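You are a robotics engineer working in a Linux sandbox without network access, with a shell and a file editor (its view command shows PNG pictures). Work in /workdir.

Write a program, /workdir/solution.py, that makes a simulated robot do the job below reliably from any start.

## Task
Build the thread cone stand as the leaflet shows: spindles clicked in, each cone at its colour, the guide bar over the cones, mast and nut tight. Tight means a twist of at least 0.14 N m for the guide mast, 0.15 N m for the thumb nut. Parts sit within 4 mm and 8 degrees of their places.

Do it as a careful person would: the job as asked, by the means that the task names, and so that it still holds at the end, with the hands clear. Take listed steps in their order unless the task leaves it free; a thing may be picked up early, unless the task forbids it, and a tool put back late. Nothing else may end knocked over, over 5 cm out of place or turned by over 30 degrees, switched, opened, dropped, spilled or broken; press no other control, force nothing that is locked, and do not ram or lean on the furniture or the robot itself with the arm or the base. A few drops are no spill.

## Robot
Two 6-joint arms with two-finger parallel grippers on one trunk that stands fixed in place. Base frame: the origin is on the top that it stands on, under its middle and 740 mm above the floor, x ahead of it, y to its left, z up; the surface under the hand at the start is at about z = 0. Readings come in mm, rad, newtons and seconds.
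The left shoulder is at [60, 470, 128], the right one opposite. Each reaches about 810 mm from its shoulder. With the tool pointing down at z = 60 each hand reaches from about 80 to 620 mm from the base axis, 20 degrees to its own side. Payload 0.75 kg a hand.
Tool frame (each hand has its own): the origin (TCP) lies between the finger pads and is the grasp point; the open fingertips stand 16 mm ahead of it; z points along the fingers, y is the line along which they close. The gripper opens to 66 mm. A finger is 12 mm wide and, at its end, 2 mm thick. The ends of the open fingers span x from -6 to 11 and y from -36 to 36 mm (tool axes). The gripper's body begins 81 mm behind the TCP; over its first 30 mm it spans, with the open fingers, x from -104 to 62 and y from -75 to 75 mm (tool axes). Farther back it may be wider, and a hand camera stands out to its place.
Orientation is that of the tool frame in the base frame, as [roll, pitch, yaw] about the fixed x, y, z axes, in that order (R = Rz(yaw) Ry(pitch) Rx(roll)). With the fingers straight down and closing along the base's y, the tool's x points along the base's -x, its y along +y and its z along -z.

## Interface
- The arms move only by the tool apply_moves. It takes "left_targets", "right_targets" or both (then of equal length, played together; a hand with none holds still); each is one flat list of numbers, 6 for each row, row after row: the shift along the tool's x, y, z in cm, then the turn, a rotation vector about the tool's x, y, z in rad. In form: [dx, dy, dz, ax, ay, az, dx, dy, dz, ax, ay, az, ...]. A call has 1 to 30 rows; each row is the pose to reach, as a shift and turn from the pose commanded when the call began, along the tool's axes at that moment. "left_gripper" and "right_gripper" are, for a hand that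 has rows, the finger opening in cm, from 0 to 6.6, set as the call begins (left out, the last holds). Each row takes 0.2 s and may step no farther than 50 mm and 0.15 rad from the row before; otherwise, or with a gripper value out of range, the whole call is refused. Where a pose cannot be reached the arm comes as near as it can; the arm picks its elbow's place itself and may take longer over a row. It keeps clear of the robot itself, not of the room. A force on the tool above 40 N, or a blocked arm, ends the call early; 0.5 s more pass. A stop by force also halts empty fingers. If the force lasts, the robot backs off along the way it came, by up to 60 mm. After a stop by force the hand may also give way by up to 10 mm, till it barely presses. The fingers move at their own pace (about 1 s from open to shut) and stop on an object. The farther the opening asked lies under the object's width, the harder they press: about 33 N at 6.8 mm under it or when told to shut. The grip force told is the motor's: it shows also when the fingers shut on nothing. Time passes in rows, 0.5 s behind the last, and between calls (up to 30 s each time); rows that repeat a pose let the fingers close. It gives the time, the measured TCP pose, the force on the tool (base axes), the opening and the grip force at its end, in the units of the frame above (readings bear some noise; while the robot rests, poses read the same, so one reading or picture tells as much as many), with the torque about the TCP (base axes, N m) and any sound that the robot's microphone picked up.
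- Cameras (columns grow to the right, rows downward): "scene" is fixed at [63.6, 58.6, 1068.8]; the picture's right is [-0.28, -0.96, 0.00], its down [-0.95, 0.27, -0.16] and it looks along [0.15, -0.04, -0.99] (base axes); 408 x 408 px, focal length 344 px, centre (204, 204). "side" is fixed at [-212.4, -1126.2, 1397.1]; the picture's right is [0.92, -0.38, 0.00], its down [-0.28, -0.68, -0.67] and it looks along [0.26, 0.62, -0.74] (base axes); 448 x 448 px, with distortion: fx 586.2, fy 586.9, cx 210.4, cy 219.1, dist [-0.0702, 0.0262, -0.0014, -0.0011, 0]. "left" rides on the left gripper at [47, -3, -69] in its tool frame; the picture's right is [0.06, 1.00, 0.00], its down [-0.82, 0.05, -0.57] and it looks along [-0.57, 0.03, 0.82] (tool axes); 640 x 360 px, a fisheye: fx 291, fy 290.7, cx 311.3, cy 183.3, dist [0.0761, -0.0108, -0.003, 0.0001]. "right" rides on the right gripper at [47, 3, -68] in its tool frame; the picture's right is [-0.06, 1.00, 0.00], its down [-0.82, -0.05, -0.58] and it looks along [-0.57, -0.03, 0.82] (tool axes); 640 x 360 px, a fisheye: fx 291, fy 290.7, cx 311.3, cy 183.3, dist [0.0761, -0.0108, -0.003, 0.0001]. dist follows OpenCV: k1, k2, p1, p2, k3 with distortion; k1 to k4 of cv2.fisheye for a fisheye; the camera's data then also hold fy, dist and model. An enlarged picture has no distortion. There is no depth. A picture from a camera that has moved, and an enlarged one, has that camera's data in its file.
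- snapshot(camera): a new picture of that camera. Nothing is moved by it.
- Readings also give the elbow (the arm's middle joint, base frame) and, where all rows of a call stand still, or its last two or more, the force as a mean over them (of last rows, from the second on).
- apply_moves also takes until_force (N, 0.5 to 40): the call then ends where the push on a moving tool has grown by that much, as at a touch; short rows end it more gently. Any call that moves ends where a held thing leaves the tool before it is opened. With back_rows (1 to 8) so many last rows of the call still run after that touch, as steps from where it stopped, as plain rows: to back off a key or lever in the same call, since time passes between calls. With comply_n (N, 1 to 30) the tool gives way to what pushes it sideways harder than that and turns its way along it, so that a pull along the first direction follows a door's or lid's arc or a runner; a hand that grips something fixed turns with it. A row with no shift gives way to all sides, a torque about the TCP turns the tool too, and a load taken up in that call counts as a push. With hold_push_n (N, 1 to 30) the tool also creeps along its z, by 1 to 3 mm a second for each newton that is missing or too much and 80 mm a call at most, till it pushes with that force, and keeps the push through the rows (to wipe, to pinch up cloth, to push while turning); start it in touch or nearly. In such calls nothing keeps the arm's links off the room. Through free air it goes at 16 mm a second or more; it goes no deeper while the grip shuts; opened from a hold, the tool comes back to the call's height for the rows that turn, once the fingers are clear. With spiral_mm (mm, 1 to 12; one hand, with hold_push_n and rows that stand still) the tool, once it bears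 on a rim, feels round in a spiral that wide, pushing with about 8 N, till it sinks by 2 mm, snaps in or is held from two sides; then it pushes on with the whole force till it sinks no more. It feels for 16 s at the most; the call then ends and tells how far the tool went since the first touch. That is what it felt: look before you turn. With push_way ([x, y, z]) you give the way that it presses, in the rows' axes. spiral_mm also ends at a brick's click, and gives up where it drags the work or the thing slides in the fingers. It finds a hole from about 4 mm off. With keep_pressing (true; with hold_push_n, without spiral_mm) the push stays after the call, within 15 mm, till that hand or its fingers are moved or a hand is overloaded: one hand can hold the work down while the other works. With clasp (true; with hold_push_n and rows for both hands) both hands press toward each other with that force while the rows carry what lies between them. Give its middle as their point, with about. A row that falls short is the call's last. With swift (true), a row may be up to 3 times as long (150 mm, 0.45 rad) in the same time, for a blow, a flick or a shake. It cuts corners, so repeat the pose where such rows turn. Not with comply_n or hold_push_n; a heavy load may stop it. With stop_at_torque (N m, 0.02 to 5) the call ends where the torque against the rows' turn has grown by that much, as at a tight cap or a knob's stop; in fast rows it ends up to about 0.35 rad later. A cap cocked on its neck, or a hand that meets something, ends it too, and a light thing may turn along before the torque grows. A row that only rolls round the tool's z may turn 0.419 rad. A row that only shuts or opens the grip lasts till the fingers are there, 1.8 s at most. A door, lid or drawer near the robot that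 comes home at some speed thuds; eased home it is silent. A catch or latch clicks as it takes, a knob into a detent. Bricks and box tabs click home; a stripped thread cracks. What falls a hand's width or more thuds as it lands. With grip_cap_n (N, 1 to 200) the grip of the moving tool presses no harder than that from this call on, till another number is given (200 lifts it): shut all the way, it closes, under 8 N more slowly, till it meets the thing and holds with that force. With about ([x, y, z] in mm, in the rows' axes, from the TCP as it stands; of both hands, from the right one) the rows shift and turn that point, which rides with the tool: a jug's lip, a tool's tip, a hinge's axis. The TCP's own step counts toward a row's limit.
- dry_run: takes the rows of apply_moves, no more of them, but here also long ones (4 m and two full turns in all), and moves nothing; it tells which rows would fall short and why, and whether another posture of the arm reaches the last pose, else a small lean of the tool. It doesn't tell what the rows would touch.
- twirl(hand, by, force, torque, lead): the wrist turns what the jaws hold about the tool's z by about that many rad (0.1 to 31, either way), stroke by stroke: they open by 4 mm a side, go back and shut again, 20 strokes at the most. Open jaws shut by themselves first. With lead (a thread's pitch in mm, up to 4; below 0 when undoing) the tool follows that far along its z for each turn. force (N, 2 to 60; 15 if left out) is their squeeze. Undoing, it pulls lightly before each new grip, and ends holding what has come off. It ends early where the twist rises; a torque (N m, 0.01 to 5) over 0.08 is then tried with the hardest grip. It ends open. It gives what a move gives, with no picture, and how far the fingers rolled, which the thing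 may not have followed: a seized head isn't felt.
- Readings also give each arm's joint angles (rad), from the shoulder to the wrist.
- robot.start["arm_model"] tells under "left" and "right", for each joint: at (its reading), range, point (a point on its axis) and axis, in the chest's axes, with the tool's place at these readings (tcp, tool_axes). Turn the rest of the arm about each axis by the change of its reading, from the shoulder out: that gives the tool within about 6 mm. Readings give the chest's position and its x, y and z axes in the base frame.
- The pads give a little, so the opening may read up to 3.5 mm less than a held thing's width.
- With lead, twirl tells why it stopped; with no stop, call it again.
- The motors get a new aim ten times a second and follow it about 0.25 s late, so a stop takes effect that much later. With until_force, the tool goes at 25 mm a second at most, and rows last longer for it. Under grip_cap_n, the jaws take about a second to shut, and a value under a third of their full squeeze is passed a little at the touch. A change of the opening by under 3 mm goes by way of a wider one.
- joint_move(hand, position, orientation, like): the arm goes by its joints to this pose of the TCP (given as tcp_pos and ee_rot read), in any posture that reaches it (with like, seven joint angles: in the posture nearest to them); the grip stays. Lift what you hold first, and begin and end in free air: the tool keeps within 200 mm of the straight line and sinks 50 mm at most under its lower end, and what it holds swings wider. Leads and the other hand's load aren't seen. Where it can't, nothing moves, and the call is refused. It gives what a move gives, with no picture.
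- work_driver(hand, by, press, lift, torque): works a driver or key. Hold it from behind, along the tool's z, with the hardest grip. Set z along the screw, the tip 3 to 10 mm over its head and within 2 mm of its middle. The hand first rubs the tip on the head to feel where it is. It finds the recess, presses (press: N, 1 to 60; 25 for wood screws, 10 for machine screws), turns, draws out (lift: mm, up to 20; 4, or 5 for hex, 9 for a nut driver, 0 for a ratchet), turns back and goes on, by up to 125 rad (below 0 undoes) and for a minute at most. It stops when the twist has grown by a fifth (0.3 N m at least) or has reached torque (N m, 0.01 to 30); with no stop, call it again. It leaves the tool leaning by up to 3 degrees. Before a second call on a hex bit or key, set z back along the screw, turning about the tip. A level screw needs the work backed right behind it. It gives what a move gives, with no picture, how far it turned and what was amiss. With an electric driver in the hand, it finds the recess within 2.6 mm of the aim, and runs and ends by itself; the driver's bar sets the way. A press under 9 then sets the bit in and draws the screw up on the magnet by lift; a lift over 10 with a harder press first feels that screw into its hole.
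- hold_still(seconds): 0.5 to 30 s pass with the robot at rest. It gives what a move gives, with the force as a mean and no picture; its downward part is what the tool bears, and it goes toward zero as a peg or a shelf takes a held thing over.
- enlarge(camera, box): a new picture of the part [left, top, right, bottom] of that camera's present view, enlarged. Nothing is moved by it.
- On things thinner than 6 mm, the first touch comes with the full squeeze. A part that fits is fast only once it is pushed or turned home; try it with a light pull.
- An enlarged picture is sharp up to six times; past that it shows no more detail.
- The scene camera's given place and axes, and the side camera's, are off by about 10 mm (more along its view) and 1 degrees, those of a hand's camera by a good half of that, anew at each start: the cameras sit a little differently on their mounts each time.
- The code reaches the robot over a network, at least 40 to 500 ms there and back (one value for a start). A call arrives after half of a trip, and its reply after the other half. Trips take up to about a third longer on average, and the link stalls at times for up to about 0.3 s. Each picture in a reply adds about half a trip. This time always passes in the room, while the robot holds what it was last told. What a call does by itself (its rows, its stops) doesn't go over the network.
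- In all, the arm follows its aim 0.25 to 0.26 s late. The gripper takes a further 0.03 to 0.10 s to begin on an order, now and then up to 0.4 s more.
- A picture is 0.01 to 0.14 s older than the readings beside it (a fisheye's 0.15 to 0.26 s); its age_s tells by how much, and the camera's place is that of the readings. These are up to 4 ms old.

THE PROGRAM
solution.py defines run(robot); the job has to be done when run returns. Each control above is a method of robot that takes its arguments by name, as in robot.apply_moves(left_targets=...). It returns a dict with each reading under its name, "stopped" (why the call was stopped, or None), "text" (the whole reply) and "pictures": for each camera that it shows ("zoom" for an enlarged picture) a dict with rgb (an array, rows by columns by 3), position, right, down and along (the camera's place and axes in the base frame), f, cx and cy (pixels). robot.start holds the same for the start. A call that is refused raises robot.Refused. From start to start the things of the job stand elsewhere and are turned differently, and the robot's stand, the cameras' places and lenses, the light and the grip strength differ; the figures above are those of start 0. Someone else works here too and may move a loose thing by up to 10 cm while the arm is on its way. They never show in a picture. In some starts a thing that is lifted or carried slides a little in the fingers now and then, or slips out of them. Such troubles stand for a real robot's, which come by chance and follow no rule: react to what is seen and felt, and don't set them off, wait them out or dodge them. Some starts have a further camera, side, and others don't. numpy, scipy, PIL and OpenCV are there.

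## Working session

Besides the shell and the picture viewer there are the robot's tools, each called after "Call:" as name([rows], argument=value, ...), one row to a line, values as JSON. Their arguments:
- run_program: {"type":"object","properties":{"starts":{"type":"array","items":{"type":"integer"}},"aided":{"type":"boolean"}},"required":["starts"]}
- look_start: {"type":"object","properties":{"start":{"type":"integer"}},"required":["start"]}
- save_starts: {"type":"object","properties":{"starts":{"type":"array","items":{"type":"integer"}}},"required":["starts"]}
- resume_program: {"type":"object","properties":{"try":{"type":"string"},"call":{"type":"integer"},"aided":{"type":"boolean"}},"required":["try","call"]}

Start 0 reads:
time_s: 0.0
left_tcp_pos: [359.3, 330.3, 273.4]
left_ee_rot: [3.136, -0.006, 3.14]
left_wrist_force: [0.8, -0.1, 0.2]
left_ft_torque: [0.03, 0.02, -0.01]
left_width: 66.0
left_finger_force: 0.0
left_joint angles: [0.436, -0.082, 0.0, 1.515, -0.002, 1.719, 0.435]
left_elbow: [92.0, 455.1, 432.0]
right_tcp_pos: [290.1, -6.4, 221.5]
right_ee_rot: [-3.127, -0.007, -3.14]
right_wrist_force: [0.2, 0.0, 1.0]
right_ft_torque: [0.04, 0.0, 0.03]
right_width: 66.0
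right_finger_force: 0.2
right_joint angles: [1.11, 0.696, 0.0, 0.529, 0.0, 1.93, 1.108]
right_elbow: [165.9, -257.1, 320.2]
chest position: [-0.0, 0.1, 128.0]
chest axes: [[1.0, -0.0002, 0.0], [0.0002, 1.0, 0.0], [0.0, 0.0, 1.0]]
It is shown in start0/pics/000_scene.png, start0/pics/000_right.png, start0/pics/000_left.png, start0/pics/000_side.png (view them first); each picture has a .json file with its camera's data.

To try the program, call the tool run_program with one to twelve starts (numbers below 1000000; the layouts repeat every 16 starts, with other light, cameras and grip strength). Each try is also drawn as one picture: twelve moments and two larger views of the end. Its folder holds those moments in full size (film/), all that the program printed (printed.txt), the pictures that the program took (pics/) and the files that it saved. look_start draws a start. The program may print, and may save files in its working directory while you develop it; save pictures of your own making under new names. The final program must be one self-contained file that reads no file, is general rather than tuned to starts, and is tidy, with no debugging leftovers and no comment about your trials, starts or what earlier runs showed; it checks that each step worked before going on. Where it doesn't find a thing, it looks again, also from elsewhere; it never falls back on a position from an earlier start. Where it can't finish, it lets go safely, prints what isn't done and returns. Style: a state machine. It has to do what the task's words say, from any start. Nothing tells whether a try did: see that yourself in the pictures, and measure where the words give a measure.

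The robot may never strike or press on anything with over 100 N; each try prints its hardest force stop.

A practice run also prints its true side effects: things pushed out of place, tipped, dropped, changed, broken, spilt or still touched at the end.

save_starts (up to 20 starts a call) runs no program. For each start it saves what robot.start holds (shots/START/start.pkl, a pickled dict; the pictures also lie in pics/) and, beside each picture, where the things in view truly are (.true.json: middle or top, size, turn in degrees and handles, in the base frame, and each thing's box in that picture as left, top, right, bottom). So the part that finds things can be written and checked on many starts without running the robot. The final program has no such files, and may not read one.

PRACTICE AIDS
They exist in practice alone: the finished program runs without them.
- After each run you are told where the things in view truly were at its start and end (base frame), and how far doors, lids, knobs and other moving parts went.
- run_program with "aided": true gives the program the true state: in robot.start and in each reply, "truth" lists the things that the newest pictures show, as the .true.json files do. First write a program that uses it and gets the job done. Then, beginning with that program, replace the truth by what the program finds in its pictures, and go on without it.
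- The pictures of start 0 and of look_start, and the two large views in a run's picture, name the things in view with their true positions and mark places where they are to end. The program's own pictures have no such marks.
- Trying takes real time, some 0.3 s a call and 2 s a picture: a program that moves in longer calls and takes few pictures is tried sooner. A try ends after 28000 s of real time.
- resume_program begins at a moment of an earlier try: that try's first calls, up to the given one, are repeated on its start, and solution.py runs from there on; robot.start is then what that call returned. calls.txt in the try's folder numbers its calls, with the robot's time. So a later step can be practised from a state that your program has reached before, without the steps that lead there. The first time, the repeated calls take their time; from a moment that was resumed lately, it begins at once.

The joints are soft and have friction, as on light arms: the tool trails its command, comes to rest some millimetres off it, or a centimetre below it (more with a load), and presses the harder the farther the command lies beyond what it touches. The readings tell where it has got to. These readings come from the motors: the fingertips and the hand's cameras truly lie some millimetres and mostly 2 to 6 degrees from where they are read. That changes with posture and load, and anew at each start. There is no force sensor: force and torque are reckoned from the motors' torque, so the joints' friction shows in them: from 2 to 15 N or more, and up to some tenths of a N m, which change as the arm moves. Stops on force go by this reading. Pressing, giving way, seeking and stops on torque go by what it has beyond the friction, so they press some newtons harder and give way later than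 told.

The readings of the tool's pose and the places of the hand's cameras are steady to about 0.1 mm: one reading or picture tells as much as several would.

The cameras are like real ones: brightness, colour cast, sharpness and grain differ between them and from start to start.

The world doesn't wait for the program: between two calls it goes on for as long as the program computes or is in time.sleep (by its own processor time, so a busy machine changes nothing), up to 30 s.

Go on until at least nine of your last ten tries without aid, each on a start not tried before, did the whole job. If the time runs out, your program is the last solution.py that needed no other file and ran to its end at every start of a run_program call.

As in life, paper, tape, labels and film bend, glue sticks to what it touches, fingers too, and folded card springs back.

```bash
cd /workdir; ls -laR . | head -60; nproc; free -g; python3 -V; pip list 2>/dev/null
```

```text
.:
total 16
drwxr-xr-x  4 agent agent 4096 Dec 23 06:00 .
drwxr-xr-x 22 root  root  4096 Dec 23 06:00 ..
drwxr-xr-x  2 agent agent 4096 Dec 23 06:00 pics
drwxr-xr-x  3 agent agent 4096 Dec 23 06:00 start0

./pics:
total 8
drwxr-xr-x 2 agent agent 4096 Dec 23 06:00 .
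drwxr-xr-x 4 agent agent 4096 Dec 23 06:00 ..

./start0:
total 12
drwxr-xr-x 3 agent agent 4096 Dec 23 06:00 .
drwxr-xr-x 4 agent agent 4096 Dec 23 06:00 ..
drwxr-xr-x 2 agent agent 4096 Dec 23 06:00 pics

./start0/pics:
total 1124
drwxr-xr-x 2 agent agent   4096 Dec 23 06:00 .
drwxr-xr-x 3 agent agent   4096 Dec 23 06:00 ..
-rw-r--r-- 1 agent agent    269 Jan  1  1970 000_left.json
-rw-r--r-- 1 agent agent 267821 Jan  1  1970 000_left.png
-rw-r--r-- 1 agent agent    272 Jan  1  1970 000_right.json
-rw-r--r-- 1 agent agent 293222 Jan  1  1970 000_right.png
-rw-r--r-- 1 agent agent    192 Jan  1  1970 000_scene.json
-rw-r--r-- 1 agent agent 276982 Jan  1  1970 000_scene.png
-rw-r--r-- 1 agent agent    275 Jan  1  1970 000_side.json
-rw-r--r-- 1 agent agent 281276 Jan  1  1970 000_side.png
2
               total        used        free      shared  buff/cache   available
Mem:               3           0           3           0           0           3
Swap:              0           0           0
Python 3.13.15
```

View /workdir/start0/pics/000_scene.png

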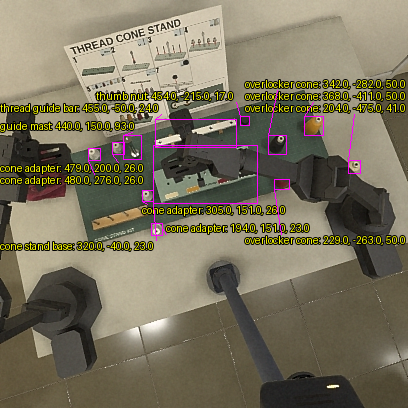

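View /workdir/start0/pics/000_right.png

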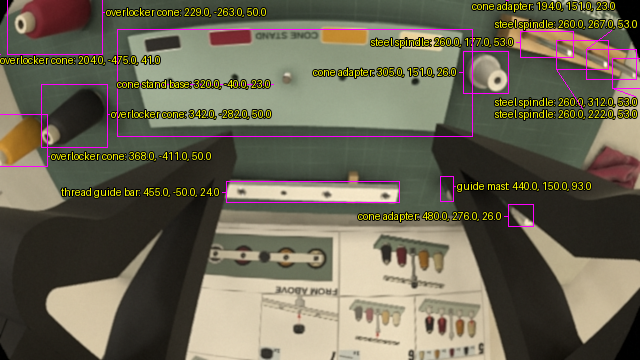

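View /workdir/start0/pics/000_left.png

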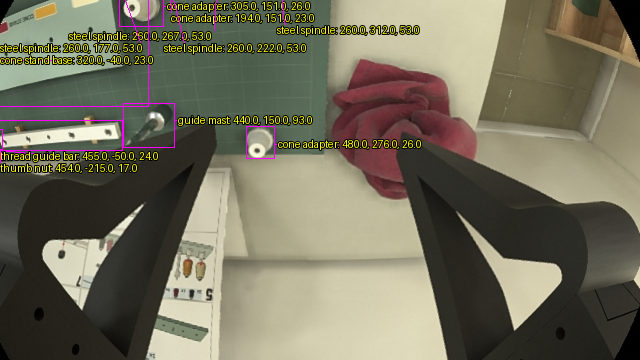

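View /workdir/start0/pics/000_side.png

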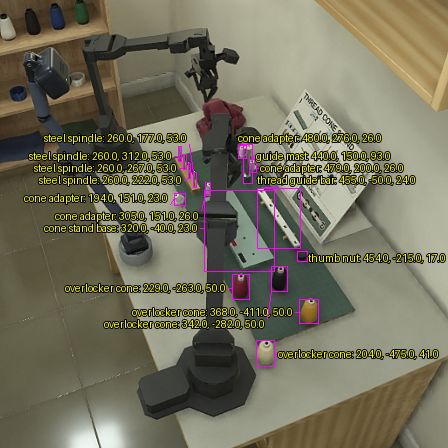

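Call:
save_starts(starts=[0,1,2,3,4,5,6,7,8,9,10,11,12,13,14,15])

```text
shots/0: start.pkl, pics/000_scene.true.json, pics/000_right.true.json, pics/000_left.true.json, pics/000_side.true.json
shots/1: start.pkl, pics/000_scene.true.json, pics/000_right.true.json, pics/000_left.true.json, pics/000_side.true.json
shots/2: start.pkl, pics/000_scene.true.json, pics/000_right.true.json, pics/000_left.true.json, pics/000_side.true.json
shots/3: start.pkl, pics/000_scene.true.json, pics/000_right.true.json, pics/000_left.true.json, pics/000_side.true.json
shots/4: start.pkl, pics/000_scene.true.json, pics/000_right.true.json, pics/000_left.true.json, pics/000_side.true.json
shots/5: start.pkl, pics/000_scene.true.json, pics/000_right.true.json, pics/000_left.true.json, pics/000_side.true.json
shots/6: start.pkl, pics/000_scene.true.json, pics/000_right.true.json, pics/000_left.true.json, pics/000_side.true.json
shots/7: start.pkl, pics/000_scene.true.json, pics/000_right.true.json, pics/000_left.true.json, pics/000_side.true.json
shots/8: start.pkl, pics/000_scene.true.json, pics/000_right.true.json, pics/000_left.true.json, pics/000_side.true.json
shots/9: start.pkl, pics/000_scene.true.json, pics/000_right.true.json, pics/000_left.true.json, pics/000_side.true.json
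shots/10: start.pkl, pics/000_scene.true.json, pics/000_right.true.json, pics/000_left.true.json, pics/000_side.true.json
shots/11: start.pkl, pics/000_scene.true.json, pics/000_right.true.json, pics/000_left.true.json, pics/000_side.true.json
shots/12: start.pkl, pics/000_scene.true.json, pics/000_right.true.json, pics/000_left.true.json, pics/000_side.true.json
shots/13: start.pkl, pics/000_scene.true.json, pics/000_right.true.json, pics/000_left.true.json, pics/000_side.true.json
shots/14: start.pkl, pics/000_scene.true.json, pics/000_right.true.json, pics/000_left.true.json, pics/000_side.true.json
shots/15: start.pkl, pics/000_scene.true.json, pics/000_right.true.json, pics/000_left.true.json, pics/000_side.true.json
```

```bash
cd /workdir; ls -la shots/0 shots/0/pics; cat shots/0/pics/000_scene.true.json; echo; python3 -c "
import pickle
s=pickle.load(open('shots/0/start.pkl','rb'))
for k,v in s.items():
    if k=='pictures':
        for n,p in v.items(): print(n,{a:(b if a!='rgb' else b.shape) for a,b in p.items()})
    else: print(k,':',v)
"
```

```text
shots/0:
total 2444
drwxr-xr-x  3 agent agent    4096 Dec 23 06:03 .
drwxr-xr-x 18 agent agent    4096 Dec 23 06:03 ..
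drwxr-xr-x  2 agent agent    4096 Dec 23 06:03 pics
-rw-r--r--  1 agent agent 2489224 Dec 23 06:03 start.pkl

shots/0/pics:
total 1104
drwxr-xr-x 2 agent agent   4096 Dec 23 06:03 .
drwxr-xr-x 3 agent agent   4096 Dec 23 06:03 ..
-rw-r--r-- 1 agent agent    269 Jan  1  1970 000_left.json
-rw-r--r-- 1 agent agent 262335 Jan  1  1970 000_left.png
-rw-r--r-- 1 agent agent   2578 Jan  1  1970 000_left.true.json
-rw-r--r-- 1 agent agent    272 Jan  1  1970 000_right.json
-rw-r--r-- 1 agent agent 278250 Jan  1  1970 000_right.png
-rw-r--r-- 1 agent agent   2645 Jan  1  1970 000_right.true.json
-rw-r--r-- 1 agent agent    192 Jan  1  1970 000_scene.json
-rw-r--r-- 1 agent agent 272006 Jan  1  1970 000_scene.png
-rw-r--r-- 1 agent agent   2609 Jan  1  1970 000_scene.true.json
-rw-r--r-- 1 agent agent    275 Jan  1  1970 000_side.json
-rw-r--r-- 1 agent agent 267357 Jan  1  1970 000_side.png
-rw-r--r-- 1 agent agent   2726 Jan  1  1970 000_side.true.json
{"time_s": 0.0, "things": [{"name": "cone adapter", "centre": [305.0, 151.0, 26.0], "size": [34.0, 34.0, 34.0], "yaw": 113.0, "tilt": 0, "foot_top_z": [9.0, 43.0], "box": [142, 190, 153, 201]}, {"name": "cone adapter", "centre": [479.0, 200.0, 26.0], "size": [34.0, 34.0, 34.0], "yaw": 55.0, "tilt": 0, "foot_top_z": [9.0, 43.0], "box": [112, 142, 124, 154]}, {"name": "cone adapter", "centre": [194.0, 151.0, 23.0], "size": [34.0, 34.0, 34.0], "yaw": -73.0, "tilt": 25, "foot_top_z": [-2.0, 47.0], "box": [151, 223, 162, 235]}, {"name": "cone adapter", "centre": [480.0, 276.0, 26.0], "size": [34.0, 34.0, 34.0], "yaw": -177.0, "tilt": 0, "foot_top_z": [9.0, 43.0], "box": [88, 148, 100, 160]}, {"name": "overlocker cone", "centre": [204.0, -475.0, 41.0], "size": [47.0, 47.0, 82.0], "yaw": -105.0, "tilt": 0, "foot_top_z": [0.0, 82.0], "box":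 [348, 160, 360, 173]}, {"name": "overlocker cone", "centre": [368.0, -411.0, 50.0], "size": [47.0, 47.0, 82.0], "yaw": -38.0, "tilt": 0, "foot_top_z": [9.0, 91.0], "box": [304, 116, 323, 135]}, {"name": "overlocker cone", "centre": [229.0, -263.0, 50.0], "size": [47.0, 47.0, 82.0], "yaw": 46.0, "tilt": 0, "foot_top_z": [9.0, 91.0], "box": [274, 179, 289, 189]}, {"name": "overlocker cone", "centre": [342.0, -282.0, 50.0], "size": [47.0, 47.0, 82.0], "yaw": -151.0, "tilt": 0, "foot_top_z": [9.0, 91.0], "box": [268, 135, 286, 154]}, {"name": "thread guide bar", "centre": [455.0, -50.0, 24.0], "size": [264.0, 20.0, 9.0], "yaw": -90.0, "tilt": 0, "foot_top_z": [19.0, 28.0], "box": [155, 119, 236, 147]}, {"name": "steel spindle", "centre": [260.0, 312.0, 53.0], "size": [6.0, 6.0, 80.0], "yaw": -90.0, "tilt": 0, "foot_top_z": [13.0, 93.0]}, {"name": "steel spindle", "centre": [260.0, 267.0, 53.0], "size": [6.0, 6.0, 80.0], "yaw": -90.0, "tilt": 0, "foot_top_z": [13.0, 93.0]}, {"name": "steel spindle", "centre": [260.0, 222.0, 53.0], "size": [6.0, 6.0, 80.0], "yaw": -90.0, "tilt": 0, "foot_top_z": [13.0, 93.0]}, {"name": "steel spindle", "centre": [260.0, 177.0, 53.0], "size": [6.0, 6.0, 80.0], "yaw": -90.0, "tilt": 0, "foot_top_z": [13.0, 93.0]}, {"name": "guide mast", "centre": [440.0, 150.0, 93.0], "size": [25.0, 25.0, 167.0], "yaw": -90.0, "tilt": 0, "foot_top_z": [9.0, 176.0], "box": [123, 135, 141, 159]}, {"name": "thumb nut", "centre": [454.0, -215.0, 17.0], "size": [28.0, 28.0, 16.0], "yaw": 178.0, "tilt": 0, "foot_top_z": [9.0, 25.0], "box": [240, 116, 249, 125]}, {"name": "cone stand base", "centre": [320.0, -40.0, 23.0], "size": [310.0, 100.0, 27.0], "yaw": -90.0, "tilt": 0, "foot_top_z": [9.0, 36.0], "box": [153, 145, 257, 203]}]}
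stopped : None
text : time_s: 0.0
left_tcp_pos: [359.3, 330.3, 273.4]
left_ee_rot: [3.136, -0.006, 3.14]
left_wrist_force: [0.8, -0.1, 0.2]
left_ft_torque: [0.03, 0.02, -0.01]
left_width: 66.0
left_finger_force: 0.0
left_joint angles: [0.436, -0.082, 0.0, 1.515, -0.002, 1.719, 0.435]
left_elbow: [92.0, 455.1, 432.0]
right_tcp_pos: [290.1, -6.4, 221.5]
right_ee_rot: [-3.127, -0.007, -3.14]
right_wrist_force: [0.2, 0.0, 1.0]
right_ft_torque: [0.04, 0.0, 0.03]
right_width: 66.0
right_finger_force: 0.2
right_joint angles: [1.11, 0.696, 0.0, 0.529, 0.0, 1.93, 1.108]
right_elbow: [165.9, -257.1, 320.2]
chest position: [-0.0, 0.1, 128.0]
chest axes: [[1.0, -0.0002, 0.0], [0.0002, 1.0, 0.0], [0.0, 0.0, 1.0]]
time_s : 0.0
left_tcp_pos : [359.3, 330.3, 273.4]
left_ee_rot : [3.136, -0.006, 3.14]
left_wrist_force : [0.8, -0.1, 0.2]
left_ft_torque : [0.03, 0.02, -0.01]
left_width : 66.0
left_finger_force : 0.0
left_joint angles : [0.436, -0.082, 0.0, 1.515, -0.002, 1.719, 0.435]
left_elbow : [92.0, 455.1, 432.0]
right_tcp_pos : [290.1, -6.4, 221.5]
right_ee_rot : [-3.127, -0.007, -3.14]
right_wrist_force : [0.2, 0.0, 1.0]
right_ft_torque : [0.04, 0.0, 0.03]
right_width : 66.0
right_finger_force : 0.2
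right_joint angles : [1.11, 0.696, 0.0, 0.529, 0.0, 1.93, 1.108]
right_elbow : [165.9, -257.1, 320.2]
chest position : [-0.0, 0.1, 128.0]
chest axes : [[1.0, -0.0002, 0.0], [0.0002, 1.0, 0.0], [0.0, 0.0, 1.0]]
scene {'position': array([  63.6,   58.6, 1068.8]), 'right': array([-0.2765, -0.961 ,  0.    ]), 'down': array([-0.949 ,  0.273 , -0.1579]), 'along': array([ 0.1517, -0.0436, -0.9875]), 'f': 343.8, 'cx': 204.0, 'cy': 204.0, 'age_s': 0.121, 'rgb': (408, 408, 3)}
right {'position': array([244.1,  -2.6, 290. ]), 'right': array([ 0.0591,  0.9981, -0.0143]), 'down': array([ 0.8203, -0.0404,  0.5705]), 'along': array([ 0.5688, -0.0454, -0.8212]), 'f': 291.0, 'cx': 311.3, 'cy': 183.3, 'fy': 290.7, 'dist': array([ 0.0761, -0.0108, -0.003 ,  0.0001]), 'model': 'fisheye', 'age_s': 0.219, 'rgb': (360, 640, 3)}
left {'position': array([313.5, 327.4, 341.1]), 'right': array([-0.0574,  0.9984,  0.0055]), 'down': array([0.8208, 0.044 , 0.5695]), 'along': array([ 0.5683,  0.0372, -0.822 ]), 'f': 291.0, 'cx': 311.3, 'cy': 183.3, 'fy': 290.7, 'dist': array([ 0.0761, -0.0108, -0.003 ,  0.0001]), 'model': 'fisheye', 'age_s': 0.178, 'rgb': (360, 640, 3)}
side {'position': array([ -212.4, -1126.2,  1397.1]), 'right': array([ 0.923 , -0.3848,  0.    ]), 'down': array([-0.2847, -0.6827, -0.6729]), 'along': array([ 0.259 ,  0.6211, -0.7397]), 'f': 586.2, 'cx': 210.4, 'cy': 219.1, 'fy': 586.9, 'dist': array([-0.0702,  0.0262, -0.0014, -0.0011,  0.    ]), 'model': 'radial', 'age_s': 0.1, 'rgb': (448, 448, 3)}
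arm_model : {'left': {'at': [0.4372, -0.08168, 0.0, 1.51442, -0.00122, 1.71863, 0.43511], 'range': [[-3.05433, 3.05433], [-1.81514, 1.22173], [0.0, 0.0], [0.03491, 3.10669], [-3.05433, 3.05433], [-1.8326, 2.19911], [-3.05433, 3.05433]], 'point': [[60.0, 470.0, -48.0], [60.0, 470.0, 0.0], [60.0, 470.0, 0.0], [91.6, 455.2, 303.9], [271.1, 371.4, 331.4], [360.8, 329.4, 345.2], [359.9, 330.0, 240.4]], 'axis': [[0.0, 0.0, -1.0], [0.4234, 0.906, 0.0], [0.0, 0.0, 0.0], [0.4234, 0.906, 0.0], [-0.8973, 0.4193, -0.1376], [0.4232, 0.906, 0.0013], [0.0083, -0.0053, 1.0]], 'slides': [False, False, False, False, False, False, False], 'tcp': [359.2, 330.5, 145.4], 'tool_axes': [[-1.0, 0.0011, 0.0075], [0.0012, 1.0, 0.0053], [-0.0075, 0.0053, -1.0]]}, 'right': {'at': [1.1102, 0.69708, 0.0, 0.52953, 0.0007, 1.93051, 1.10776], 'range': [[-3.05433, 3.05433], [-1.81514, 1.22173], [0.0, 0.0], [0.03491, 3.10669], [-3.05433, 3.05433], [-1.8326, 2.19911], [-3.05433, 3.05433]], 'point': [[60.0, -470.0, -48.0], [60.0, -470.0, 0.0], [60.0, -470.0, 0.0], [165.9, -256.6, 191.8], [249.6, -87.9, 259.3], [291.4, -3.6, 293.1], [290.6, -5.0, 188.4]], 'axis': [[0.0, 0.0, 1.0], [-0.8958, 0.4445, 0.0], [0.0, 0.0, 0.0], [-0.8958, 0.4445, 0.0], [0.4184, 0.8432, 0.3375], [-0.8959, 0.4442, 0.0007], [-0.0075, -0.0135, -0.9999]], 'slides': [False, False, False, False, False, False, False], 'tcp': [290.0, -6.3, 93.4], 'tool_axes': [[-1.0, -0.0018, 0.0067], [-0.0019, 0.9999, -0.0135], [-0.0067, -0.0135, -0.9999]]}}
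```

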